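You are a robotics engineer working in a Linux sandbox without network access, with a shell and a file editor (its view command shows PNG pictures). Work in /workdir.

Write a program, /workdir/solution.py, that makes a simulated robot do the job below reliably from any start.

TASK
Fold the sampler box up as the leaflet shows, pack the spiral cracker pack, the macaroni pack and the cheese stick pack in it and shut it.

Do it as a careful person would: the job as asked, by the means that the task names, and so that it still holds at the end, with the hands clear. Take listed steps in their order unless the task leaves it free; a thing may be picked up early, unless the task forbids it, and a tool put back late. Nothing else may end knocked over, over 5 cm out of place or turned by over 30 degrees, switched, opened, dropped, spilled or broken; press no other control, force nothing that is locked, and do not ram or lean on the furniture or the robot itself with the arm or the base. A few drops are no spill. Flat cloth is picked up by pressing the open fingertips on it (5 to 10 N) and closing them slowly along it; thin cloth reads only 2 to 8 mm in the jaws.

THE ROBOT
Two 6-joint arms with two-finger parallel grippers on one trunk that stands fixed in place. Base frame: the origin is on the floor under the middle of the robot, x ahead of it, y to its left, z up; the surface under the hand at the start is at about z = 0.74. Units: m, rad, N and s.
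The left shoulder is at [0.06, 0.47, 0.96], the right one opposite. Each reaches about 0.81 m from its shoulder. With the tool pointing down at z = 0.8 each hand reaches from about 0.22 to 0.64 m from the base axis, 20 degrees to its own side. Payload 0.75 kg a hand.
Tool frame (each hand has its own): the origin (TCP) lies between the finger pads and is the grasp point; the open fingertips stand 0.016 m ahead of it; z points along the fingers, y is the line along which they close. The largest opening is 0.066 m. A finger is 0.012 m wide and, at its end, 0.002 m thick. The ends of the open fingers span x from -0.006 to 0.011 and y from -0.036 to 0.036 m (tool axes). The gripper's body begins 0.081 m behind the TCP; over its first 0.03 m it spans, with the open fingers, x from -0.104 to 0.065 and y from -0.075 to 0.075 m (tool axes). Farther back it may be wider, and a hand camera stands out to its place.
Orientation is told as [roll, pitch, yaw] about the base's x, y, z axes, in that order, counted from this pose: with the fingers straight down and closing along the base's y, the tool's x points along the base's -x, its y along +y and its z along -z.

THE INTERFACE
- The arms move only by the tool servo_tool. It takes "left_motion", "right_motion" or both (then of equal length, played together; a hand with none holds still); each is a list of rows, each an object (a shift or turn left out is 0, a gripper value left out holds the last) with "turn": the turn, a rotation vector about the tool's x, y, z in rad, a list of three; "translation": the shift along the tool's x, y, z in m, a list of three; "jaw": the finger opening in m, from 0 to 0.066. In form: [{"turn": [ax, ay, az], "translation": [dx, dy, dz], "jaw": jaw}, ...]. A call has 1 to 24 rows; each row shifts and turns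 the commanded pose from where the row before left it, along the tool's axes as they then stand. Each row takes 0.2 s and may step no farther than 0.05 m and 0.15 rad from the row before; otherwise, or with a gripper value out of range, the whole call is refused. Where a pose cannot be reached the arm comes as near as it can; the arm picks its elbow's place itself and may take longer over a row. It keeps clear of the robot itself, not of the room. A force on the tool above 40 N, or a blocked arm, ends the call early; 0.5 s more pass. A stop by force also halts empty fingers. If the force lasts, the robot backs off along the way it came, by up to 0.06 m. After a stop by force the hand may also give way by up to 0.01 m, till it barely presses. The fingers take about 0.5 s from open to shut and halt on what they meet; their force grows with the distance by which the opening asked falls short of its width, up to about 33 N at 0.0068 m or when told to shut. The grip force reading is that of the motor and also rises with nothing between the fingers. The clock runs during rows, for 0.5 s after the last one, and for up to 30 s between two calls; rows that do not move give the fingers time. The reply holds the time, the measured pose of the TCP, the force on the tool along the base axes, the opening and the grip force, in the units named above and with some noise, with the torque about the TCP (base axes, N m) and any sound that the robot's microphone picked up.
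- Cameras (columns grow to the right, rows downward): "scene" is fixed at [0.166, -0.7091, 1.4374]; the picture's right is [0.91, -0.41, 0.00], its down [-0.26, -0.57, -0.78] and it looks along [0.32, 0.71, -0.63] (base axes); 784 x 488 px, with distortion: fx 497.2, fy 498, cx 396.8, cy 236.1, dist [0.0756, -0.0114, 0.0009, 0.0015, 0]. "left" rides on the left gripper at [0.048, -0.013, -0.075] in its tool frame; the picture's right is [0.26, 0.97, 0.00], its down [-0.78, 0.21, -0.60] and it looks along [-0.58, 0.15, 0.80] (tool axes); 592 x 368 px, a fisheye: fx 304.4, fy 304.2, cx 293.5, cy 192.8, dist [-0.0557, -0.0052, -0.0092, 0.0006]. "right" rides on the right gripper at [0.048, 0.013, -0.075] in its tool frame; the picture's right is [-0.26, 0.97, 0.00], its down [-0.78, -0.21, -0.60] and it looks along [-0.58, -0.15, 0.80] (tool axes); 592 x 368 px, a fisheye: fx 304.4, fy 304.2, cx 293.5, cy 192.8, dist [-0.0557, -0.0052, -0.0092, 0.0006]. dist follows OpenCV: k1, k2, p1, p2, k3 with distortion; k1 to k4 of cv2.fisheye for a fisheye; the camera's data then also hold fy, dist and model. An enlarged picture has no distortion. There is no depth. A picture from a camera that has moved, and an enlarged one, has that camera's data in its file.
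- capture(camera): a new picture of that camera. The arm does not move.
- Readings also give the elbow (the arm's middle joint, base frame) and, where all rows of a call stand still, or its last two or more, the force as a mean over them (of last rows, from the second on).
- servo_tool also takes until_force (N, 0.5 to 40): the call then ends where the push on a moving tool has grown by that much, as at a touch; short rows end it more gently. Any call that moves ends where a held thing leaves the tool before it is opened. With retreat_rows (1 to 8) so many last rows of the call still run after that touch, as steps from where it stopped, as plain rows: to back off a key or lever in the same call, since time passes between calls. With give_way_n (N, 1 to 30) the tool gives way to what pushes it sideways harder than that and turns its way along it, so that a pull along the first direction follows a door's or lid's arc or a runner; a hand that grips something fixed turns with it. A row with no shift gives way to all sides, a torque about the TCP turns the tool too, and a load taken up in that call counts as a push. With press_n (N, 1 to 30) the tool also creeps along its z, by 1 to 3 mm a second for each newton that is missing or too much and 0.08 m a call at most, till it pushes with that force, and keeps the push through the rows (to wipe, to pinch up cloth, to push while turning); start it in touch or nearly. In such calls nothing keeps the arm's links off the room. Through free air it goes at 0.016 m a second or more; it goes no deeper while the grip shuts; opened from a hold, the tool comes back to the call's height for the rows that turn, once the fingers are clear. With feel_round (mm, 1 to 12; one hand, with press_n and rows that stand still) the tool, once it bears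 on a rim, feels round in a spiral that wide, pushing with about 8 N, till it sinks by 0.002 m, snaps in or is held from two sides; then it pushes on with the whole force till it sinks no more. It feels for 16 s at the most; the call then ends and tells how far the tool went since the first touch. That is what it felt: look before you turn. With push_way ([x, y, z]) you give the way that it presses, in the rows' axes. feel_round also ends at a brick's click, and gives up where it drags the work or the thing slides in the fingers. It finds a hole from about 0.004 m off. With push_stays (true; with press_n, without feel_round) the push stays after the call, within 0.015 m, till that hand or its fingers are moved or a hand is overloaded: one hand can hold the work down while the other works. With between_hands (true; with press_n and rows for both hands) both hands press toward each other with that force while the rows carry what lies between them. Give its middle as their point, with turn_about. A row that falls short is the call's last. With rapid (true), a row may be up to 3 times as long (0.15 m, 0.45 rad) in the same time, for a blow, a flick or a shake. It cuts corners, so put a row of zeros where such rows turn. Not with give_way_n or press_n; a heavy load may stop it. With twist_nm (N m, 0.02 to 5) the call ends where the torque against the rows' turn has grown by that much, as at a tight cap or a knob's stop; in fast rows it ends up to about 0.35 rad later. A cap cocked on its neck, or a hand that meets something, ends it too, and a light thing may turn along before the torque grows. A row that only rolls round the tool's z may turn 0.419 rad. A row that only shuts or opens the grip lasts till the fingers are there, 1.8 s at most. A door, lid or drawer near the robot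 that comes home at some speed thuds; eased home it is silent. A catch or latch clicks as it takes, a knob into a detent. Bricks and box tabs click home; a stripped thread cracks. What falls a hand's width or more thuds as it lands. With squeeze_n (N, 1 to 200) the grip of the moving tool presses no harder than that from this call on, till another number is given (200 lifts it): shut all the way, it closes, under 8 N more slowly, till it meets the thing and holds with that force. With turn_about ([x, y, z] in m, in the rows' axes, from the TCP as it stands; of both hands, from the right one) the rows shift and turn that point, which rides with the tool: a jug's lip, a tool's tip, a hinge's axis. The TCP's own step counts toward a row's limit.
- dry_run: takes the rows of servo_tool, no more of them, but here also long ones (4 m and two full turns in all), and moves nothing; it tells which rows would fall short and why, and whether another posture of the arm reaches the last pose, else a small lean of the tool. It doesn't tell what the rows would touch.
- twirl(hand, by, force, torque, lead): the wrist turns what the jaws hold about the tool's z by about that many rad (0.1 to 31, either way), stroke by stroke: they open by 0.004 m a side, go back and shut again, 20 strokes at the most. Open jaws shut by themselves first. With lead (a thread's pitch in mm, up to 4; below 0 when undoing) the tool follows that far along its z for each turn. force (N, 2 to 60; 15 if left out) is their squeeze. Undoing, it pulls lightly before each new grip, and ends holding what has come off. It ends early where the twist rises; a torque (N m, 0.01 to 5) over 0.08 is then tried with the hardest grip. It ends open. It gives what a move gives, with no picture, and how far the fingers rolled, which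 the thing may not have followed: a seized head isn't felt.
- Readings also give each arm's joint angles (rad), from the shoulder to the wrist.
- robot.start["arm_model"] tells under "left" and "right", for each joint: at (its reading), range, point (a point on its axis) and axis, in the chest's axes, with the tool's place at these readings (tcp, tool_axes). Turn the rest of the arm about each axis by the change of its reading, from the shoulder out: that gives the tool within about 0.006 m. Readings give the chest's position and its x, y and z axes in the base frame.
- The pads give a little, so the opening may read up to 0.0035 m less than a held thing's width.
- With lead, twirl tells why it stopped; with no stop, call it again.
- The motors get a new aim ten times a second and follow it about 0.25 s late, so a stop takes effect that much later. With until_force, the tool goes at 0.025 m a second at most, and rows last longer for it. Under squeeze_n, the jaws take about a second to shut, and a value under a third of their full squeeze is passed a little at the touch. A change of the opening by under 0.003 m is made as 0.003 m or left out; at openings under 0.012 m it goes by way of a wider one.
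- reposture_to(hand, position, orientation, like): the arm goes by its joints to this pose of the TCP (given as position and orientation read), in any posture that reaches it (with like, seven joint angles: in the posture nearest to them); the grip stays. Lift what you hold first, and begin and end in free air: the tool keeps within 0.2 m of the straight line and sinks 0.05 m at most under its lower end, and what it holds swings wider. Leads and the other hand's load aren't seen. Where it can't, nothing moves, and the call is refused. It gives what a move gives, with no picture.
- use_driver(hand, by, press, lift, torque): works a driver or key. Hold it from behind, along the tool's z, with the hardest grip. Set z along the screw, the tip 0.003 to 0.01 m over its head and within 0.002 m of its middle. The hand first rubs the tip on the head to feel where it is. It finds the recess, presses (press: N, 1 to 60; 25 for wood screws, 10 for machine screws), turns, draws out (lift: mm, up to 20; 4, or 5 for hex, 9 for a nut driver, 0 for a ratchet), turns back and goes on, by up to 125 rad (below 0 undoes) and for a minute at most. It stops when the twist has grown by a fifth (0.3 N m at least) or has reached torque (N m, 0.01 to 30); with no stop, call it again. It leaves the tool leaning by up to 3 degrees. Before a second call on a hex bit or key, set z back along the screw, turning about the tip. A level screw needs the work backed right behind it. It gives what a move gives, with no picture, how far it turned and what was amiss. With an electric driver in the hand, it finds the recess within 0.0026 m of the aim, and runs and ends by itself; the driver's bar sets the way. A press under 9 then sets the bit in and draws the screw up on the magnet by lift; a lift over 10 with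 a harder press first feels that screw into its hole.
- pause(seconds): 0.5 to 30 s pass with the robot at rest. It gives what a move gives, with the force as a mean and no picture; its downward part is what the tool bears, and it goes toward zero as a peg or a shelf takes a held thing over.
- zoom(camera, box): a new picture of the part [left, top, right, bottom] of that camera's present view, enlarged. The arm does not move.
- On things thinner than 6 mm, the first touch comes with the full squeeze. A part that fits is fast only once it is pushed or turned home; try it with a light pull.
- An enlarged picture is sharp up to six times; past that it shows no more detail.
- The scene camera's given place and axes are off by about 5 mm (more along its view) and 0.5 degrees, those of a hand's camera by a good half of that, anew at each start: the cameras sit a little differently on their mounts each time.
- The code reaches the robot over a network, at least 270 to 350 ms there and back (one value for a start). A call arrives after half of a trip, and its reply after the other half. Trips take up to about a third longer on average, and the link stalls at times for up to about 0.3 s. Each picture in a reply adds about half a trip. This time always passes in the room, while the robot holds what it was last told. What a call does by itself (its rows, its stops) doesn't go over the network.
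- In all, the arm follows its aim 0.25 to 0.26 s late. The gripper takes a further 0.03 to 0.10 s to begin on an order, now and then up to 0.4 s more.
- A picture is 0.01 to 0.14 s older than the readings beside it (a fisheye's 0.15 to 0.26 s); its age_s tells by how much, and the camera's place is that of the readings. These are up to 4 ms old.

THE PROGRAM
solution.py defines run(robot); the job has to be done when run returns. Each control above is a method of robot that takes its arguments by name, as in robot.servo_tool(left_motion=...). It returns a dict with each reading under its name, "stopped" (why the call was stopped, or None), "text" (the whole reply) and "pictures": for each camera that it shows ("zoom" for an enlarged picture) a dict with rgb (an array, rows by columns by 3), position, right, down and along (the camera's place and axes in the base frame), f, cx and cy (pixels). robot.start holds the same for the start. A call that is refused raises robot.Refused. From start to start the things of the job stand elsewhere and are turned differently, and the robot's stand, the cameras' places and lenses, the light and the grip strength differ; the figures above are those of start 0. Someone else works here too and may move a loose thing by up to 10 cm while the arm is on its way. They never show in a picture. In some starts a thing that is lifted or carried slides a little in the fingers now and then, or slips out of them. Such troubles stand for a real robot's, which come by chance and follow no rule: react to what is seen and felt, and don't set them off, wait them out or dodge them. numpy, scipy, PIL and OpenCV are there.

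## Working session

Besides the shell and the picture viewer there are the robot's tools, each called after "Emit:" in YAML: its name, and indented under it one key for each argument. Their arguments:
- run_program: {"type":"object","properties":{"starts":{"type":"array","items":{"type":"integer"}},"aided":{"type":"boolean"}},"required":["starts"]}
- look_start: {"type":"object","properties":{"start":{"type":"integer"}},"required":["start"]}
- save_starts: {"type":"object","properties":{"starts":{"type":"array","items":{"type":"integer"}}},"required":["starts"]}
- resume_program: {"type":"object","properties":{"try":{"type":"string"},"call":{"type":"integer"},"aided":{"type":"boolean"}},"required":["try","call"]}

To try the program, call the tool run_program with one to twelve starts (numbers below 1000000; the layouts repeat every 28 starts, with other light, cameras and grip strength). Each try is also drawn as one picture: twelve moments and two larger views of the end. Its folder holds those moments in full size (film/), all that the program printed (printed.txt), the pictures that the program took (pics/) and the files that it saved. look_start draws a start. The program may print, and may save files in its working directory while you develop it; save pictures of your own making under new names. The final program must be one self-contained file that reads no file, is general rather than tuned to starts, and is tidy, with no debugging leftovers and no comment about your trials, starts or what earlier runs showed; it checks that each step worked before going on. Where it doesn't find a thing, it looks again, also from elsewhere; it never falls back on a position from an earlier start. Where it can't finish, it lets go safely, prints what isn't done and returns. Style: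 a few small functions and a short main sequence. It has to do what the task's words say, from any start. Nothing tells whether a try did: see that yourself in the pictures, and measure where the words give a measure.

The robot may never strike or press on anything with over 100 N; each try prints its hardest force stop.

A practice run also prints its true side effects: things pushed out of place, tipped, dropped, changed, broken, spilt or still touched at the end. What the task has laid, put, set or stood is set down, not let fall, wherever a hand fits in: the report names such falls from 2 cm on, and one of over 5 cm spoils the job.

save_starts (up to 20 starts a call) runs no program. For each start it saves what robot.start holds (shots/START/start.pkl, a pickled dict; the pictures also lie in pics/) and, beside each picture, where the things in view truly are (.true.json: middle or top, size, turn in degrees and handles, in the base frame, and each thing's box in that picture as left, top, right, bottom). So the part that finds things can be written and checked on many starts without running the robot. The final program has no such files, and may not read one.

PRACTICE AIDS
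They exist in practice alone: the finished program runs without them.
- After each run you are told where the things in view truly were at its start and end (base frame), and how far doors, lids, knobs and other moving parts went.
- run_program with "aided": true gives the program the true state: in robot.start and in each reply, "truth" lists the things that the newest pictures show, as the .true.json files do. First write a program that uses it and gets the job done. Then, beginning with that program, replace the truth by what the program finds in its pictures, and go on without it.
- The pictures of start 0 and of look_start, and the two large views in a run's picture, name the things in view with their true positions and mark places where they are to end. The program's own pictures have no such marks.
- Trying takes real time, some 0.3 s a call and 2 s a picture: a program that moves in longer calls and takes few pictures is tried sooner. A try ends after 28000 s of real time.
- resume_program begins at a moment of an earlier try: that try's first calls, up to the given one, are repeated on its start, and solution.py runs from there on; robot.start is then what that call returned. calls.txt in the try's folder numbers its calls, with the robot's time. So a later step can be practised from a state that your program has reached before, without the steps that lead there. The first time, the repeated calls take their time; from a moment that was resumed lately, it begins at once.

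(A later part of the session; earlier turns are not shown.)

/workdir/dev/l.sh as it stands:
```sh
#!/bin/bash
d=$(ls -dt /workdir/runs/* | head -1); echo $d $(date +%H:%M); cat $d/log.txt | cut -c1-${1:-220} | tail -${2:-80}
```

Emit:
resume_program:
  try: "runs/018_start13"
  call: 54
  aided: true

```text
start 13: the program crashed; ended at 119 s after 9 calls; force stops 0; side effects: sampler is still touched; sampler left side is still touched; picture: runs/022_start13/film.png
truly, at the start (base frame, m): sampler box middle [0.411, 0.001, 0.741], turned -179.0 degrees; spiral cracker pack middle [0.624, 0.186, 0.754], turned 34.0 degrees; sampler box inside top [0.411, -0.001, 0.743], turned -179.0 degrees; macaroni pack middle [0.476, 0.299, 0.754], turned 73.0 degrees; cheese stick pack middle [0.37, -0.385, 0.754], turned -119.0 degrees; sampler box right back ear middle [0.301, -0.107, 0.741], turned to 0.0 degrees (shut 90.0, open 0.0); sampler box back wall middle [0.413, -0.106, 0.741], turned to -0.0 degrees (shut 90.0, open 0.0); sampler box right side middle [0.299, -0.001, 0.741], turned to 0.0 degrees (shut 90.0, open 0.0); sampler box right lid wing middle [0.312, -0.213, 0.741], turned to 0.0 degrees (shut 90.0, open 0.0); sampler box lid middle [0.414, -0.208, 0.741], turned to 0.0 degrees (shut 90.0, open 0.0); sampler box right front ear middle [0.298, 0.107, 0.741], turned to -0.0 degrees (shut 90.0, open 0.0); sampler box inner wall middle [0.409, 0.166, 0.741], turned to -0.0 degrees (shut 90.0, open 0.0); sampler box wall top middle [0.409, 0.137, 0.741], turned to -0.0 degrees (shut 90.0, open 0.0); sampler box front wall middle [0.41, 0.108, 0.741], turned to -0.0 degrees (shut 90.0, open 0.0); sampler box left back ear middle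 [0.525, -0.104, 0.741], turned to 0.0 degrees (shut 90.0, open 0.0); sampler box leaflet middle [0.641, -0.124, 0.89], turned -90.0 degrees
truly, at the end (base frame, m): sampler box middle [0.399, 0.051, 0.741], turned 180.0 degrees; spiral cracker pack middle [0.624, 0.186, 0.754], turned 34.0 degrees; sampler box inside top [0.399, 0.049, 0.743], turned 180.0 degrees; macaroni pack middle [0.476, 0.299, 0.754], turned 73.0 degrees; cheese stick pack middle [0.37, -0.385, 0.754], turned -119.0 degrees; sampler box back wall middle [0.398, -0.057, 0.741], turned to 0.1 degrees (shut 90.0, open 0.0); sampler box left side middle [0.511, 0.05, 0.741], turned to 0.1 degrees (shut 90.0, open 0.0); sampler box left front ear middle [0.511, 0.158, 0.742], turned to 0.0 degrees (shut 90.0, open 0.0); sampler box right back ear middle [0.286, -0.055, 0.742], turned to 0.1 degrees (shut 90.0, open 0.0); sampler box left back ear middle [0.51, -0.057, 0.741], turned to 0.1 degrees (shut 90.0, open 0.0); sampler box front wall middle [0.399, 0.158, 0.742], turned to 0.3 degrees (shut 90.0, open 0.0); sampler box right side middle [0.286, 0.051, 0.742], turned to 0.1 degrees (shut 90.0, open 0.0); sampler box wall top middle [0.399, 0.187, 0.742], turned to -0.2 degrees (shut 90.0, open 0.0); sampler box lid middle [0.397, -0.159, 0.742], turned to -0.1 degrees (shut 90.0, open 0.0); sampler box inner wall middle [0.4, 0.215, 0.742], turned to 0.2 degrees (shut 90.0, open 0.0); sampler box right lid wing middle [0.296, -0.161, 0.742], turned to 0.3 degrees (shut 90.0, open 0.0)
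truly, parts that move: sampler box right back ear turns from 90 (shut) to 0 (open) degrees: 0 at the start, 0 to 0.1 on the way, 0.1 at the end; sampler box back wall turns from 90 (shut) to 0 (open) degrees: -0 at the start, -0 to 0.1 on the way, 0.1 at the end; sampler box right side turns from 90 (shut) to 0 (open) degrees: 0 at the start, 0 to 0.1 on the way, 0.1 at the end; sampler box right lid wing turns from 90 (shut) to 0 (open) degrees: 0 at the start, 0 to 0.3 on the way, 0.3 at the end; sampler box lid turns from 90 (shut) to 0 (open) degrees: 0 at the start, -0.1 to 0 on the way, -0.1 at the end; sampler box right front ear turns from 90 (shut) to 0 (open) degrees: -0 at the start, -0 to -0 on the way, 0 at the end; sampler box inner wall turns from 90 (shut) to 0 (open) degrees: -0 at the start, -0 to 0.2 on the way, 0.2 at the end; sampler box wall top turns from 90 (shut) to 0 (open) degrees: -0 at the start, -0.2 to -0 on the way, -0.2 at the end
Traceback (most recent call last):
  File "solution.py", line 422, in run
    ok=pinch(rig,h,(86.5*sg,45),(sg,0),-U_,tilt0=(-2,-1,-3)[k],lv=0.27); follow_truth(rig)
  File "solution.py", line 374, in pinch
    rig.go(**{h:[(P(t,w0),0.0,F) for t in(0,3,6,10,15,top)]}); g('roll'); w=a.width
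    ~~~~~~^^^^^^^^^^^^^^^^^^^^^^^^^^^^^^^^^^^^^^^^^^^^^^^^^^^
  File "solution.py", line 272, in go
    def go(s,step=0.03,rstep=0.12,kw={},**ways): s.play({h:s.plan(s[h],w if isinstance(w,list) else [w],step,rstep) for h,w in ways.items()},**kw)
                                                 ~~~~~~^^^^^^^^^^^^^^^^^^^^^^^^^^^^^^^^^^^^^^^^^^^^^^^^^^^^^^^^^^^^^^^^^^^^^^^^^^^^^^^^^^^^^^^^^^^
  File "solution.py", line 228, in play
    s.take(s.robot.servo_tool(**arg,**kw))
           ~~~~~~~~~~~~~~~~~~^^^^^^^^^^^^
Refused: row 9 steps farther than a row can; nothing moved
```

```bash
cd /workdir; dev/l.sh
```

```text
/workdir/runs/022_start13 17:29
61 down w=0.0658 g=0.1 t=117 | l [109.5  44.5   1.2] c[-15  14 -34] F[-2  2 21] |  ([0.399, 0.051, 0.741], 180.0) 
62 shut w=0.0572 g=8.1 t=119 | l [108.   44.4   2.3] c[-19  15 -37] F[ 5 -2 22] |  ([0.399, 0.051, 0.741], 180.0) 
UNREACHABLE left [0.4964 0.0964 0.7638] 0.1921 [ 0.82  0.72  1.75 -1.8   0.32  3.01]
```

```bash
cd /workdir && ls && wc -l dev/*.py && ls runs | tail -30
```

```text
dev
pics
runs
shots
solution.py
start0
  198 dev/L.py
   19 dev/col.py
  417 dev/core.py
   25 dev/e1.py
   10 dev/e2.py
   92 dev/lib0.py
  106 dev/lib1.py
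   25 dev/m.py
   29 dev/rect.py
   16 dev/t1.py
   18 dev/t2.py
   41 dev/t3.py
   18 dev/t4.py
   39 dev/t5.py
   14 dev/t6.py
   15 dev/t7.py
    6 dev/t8.py
    8 dev/t9.py
 1096 total
003_start0
004_start0
005_start0
006_start16
006_start23
007_start23
008_start13
009_start13
010_start13
011_start13
012_start13
013_start13
014_start13
015_start13
016_start13
017_start13
018_start13
019_start13
020_start13
021_start13
022_start13
```

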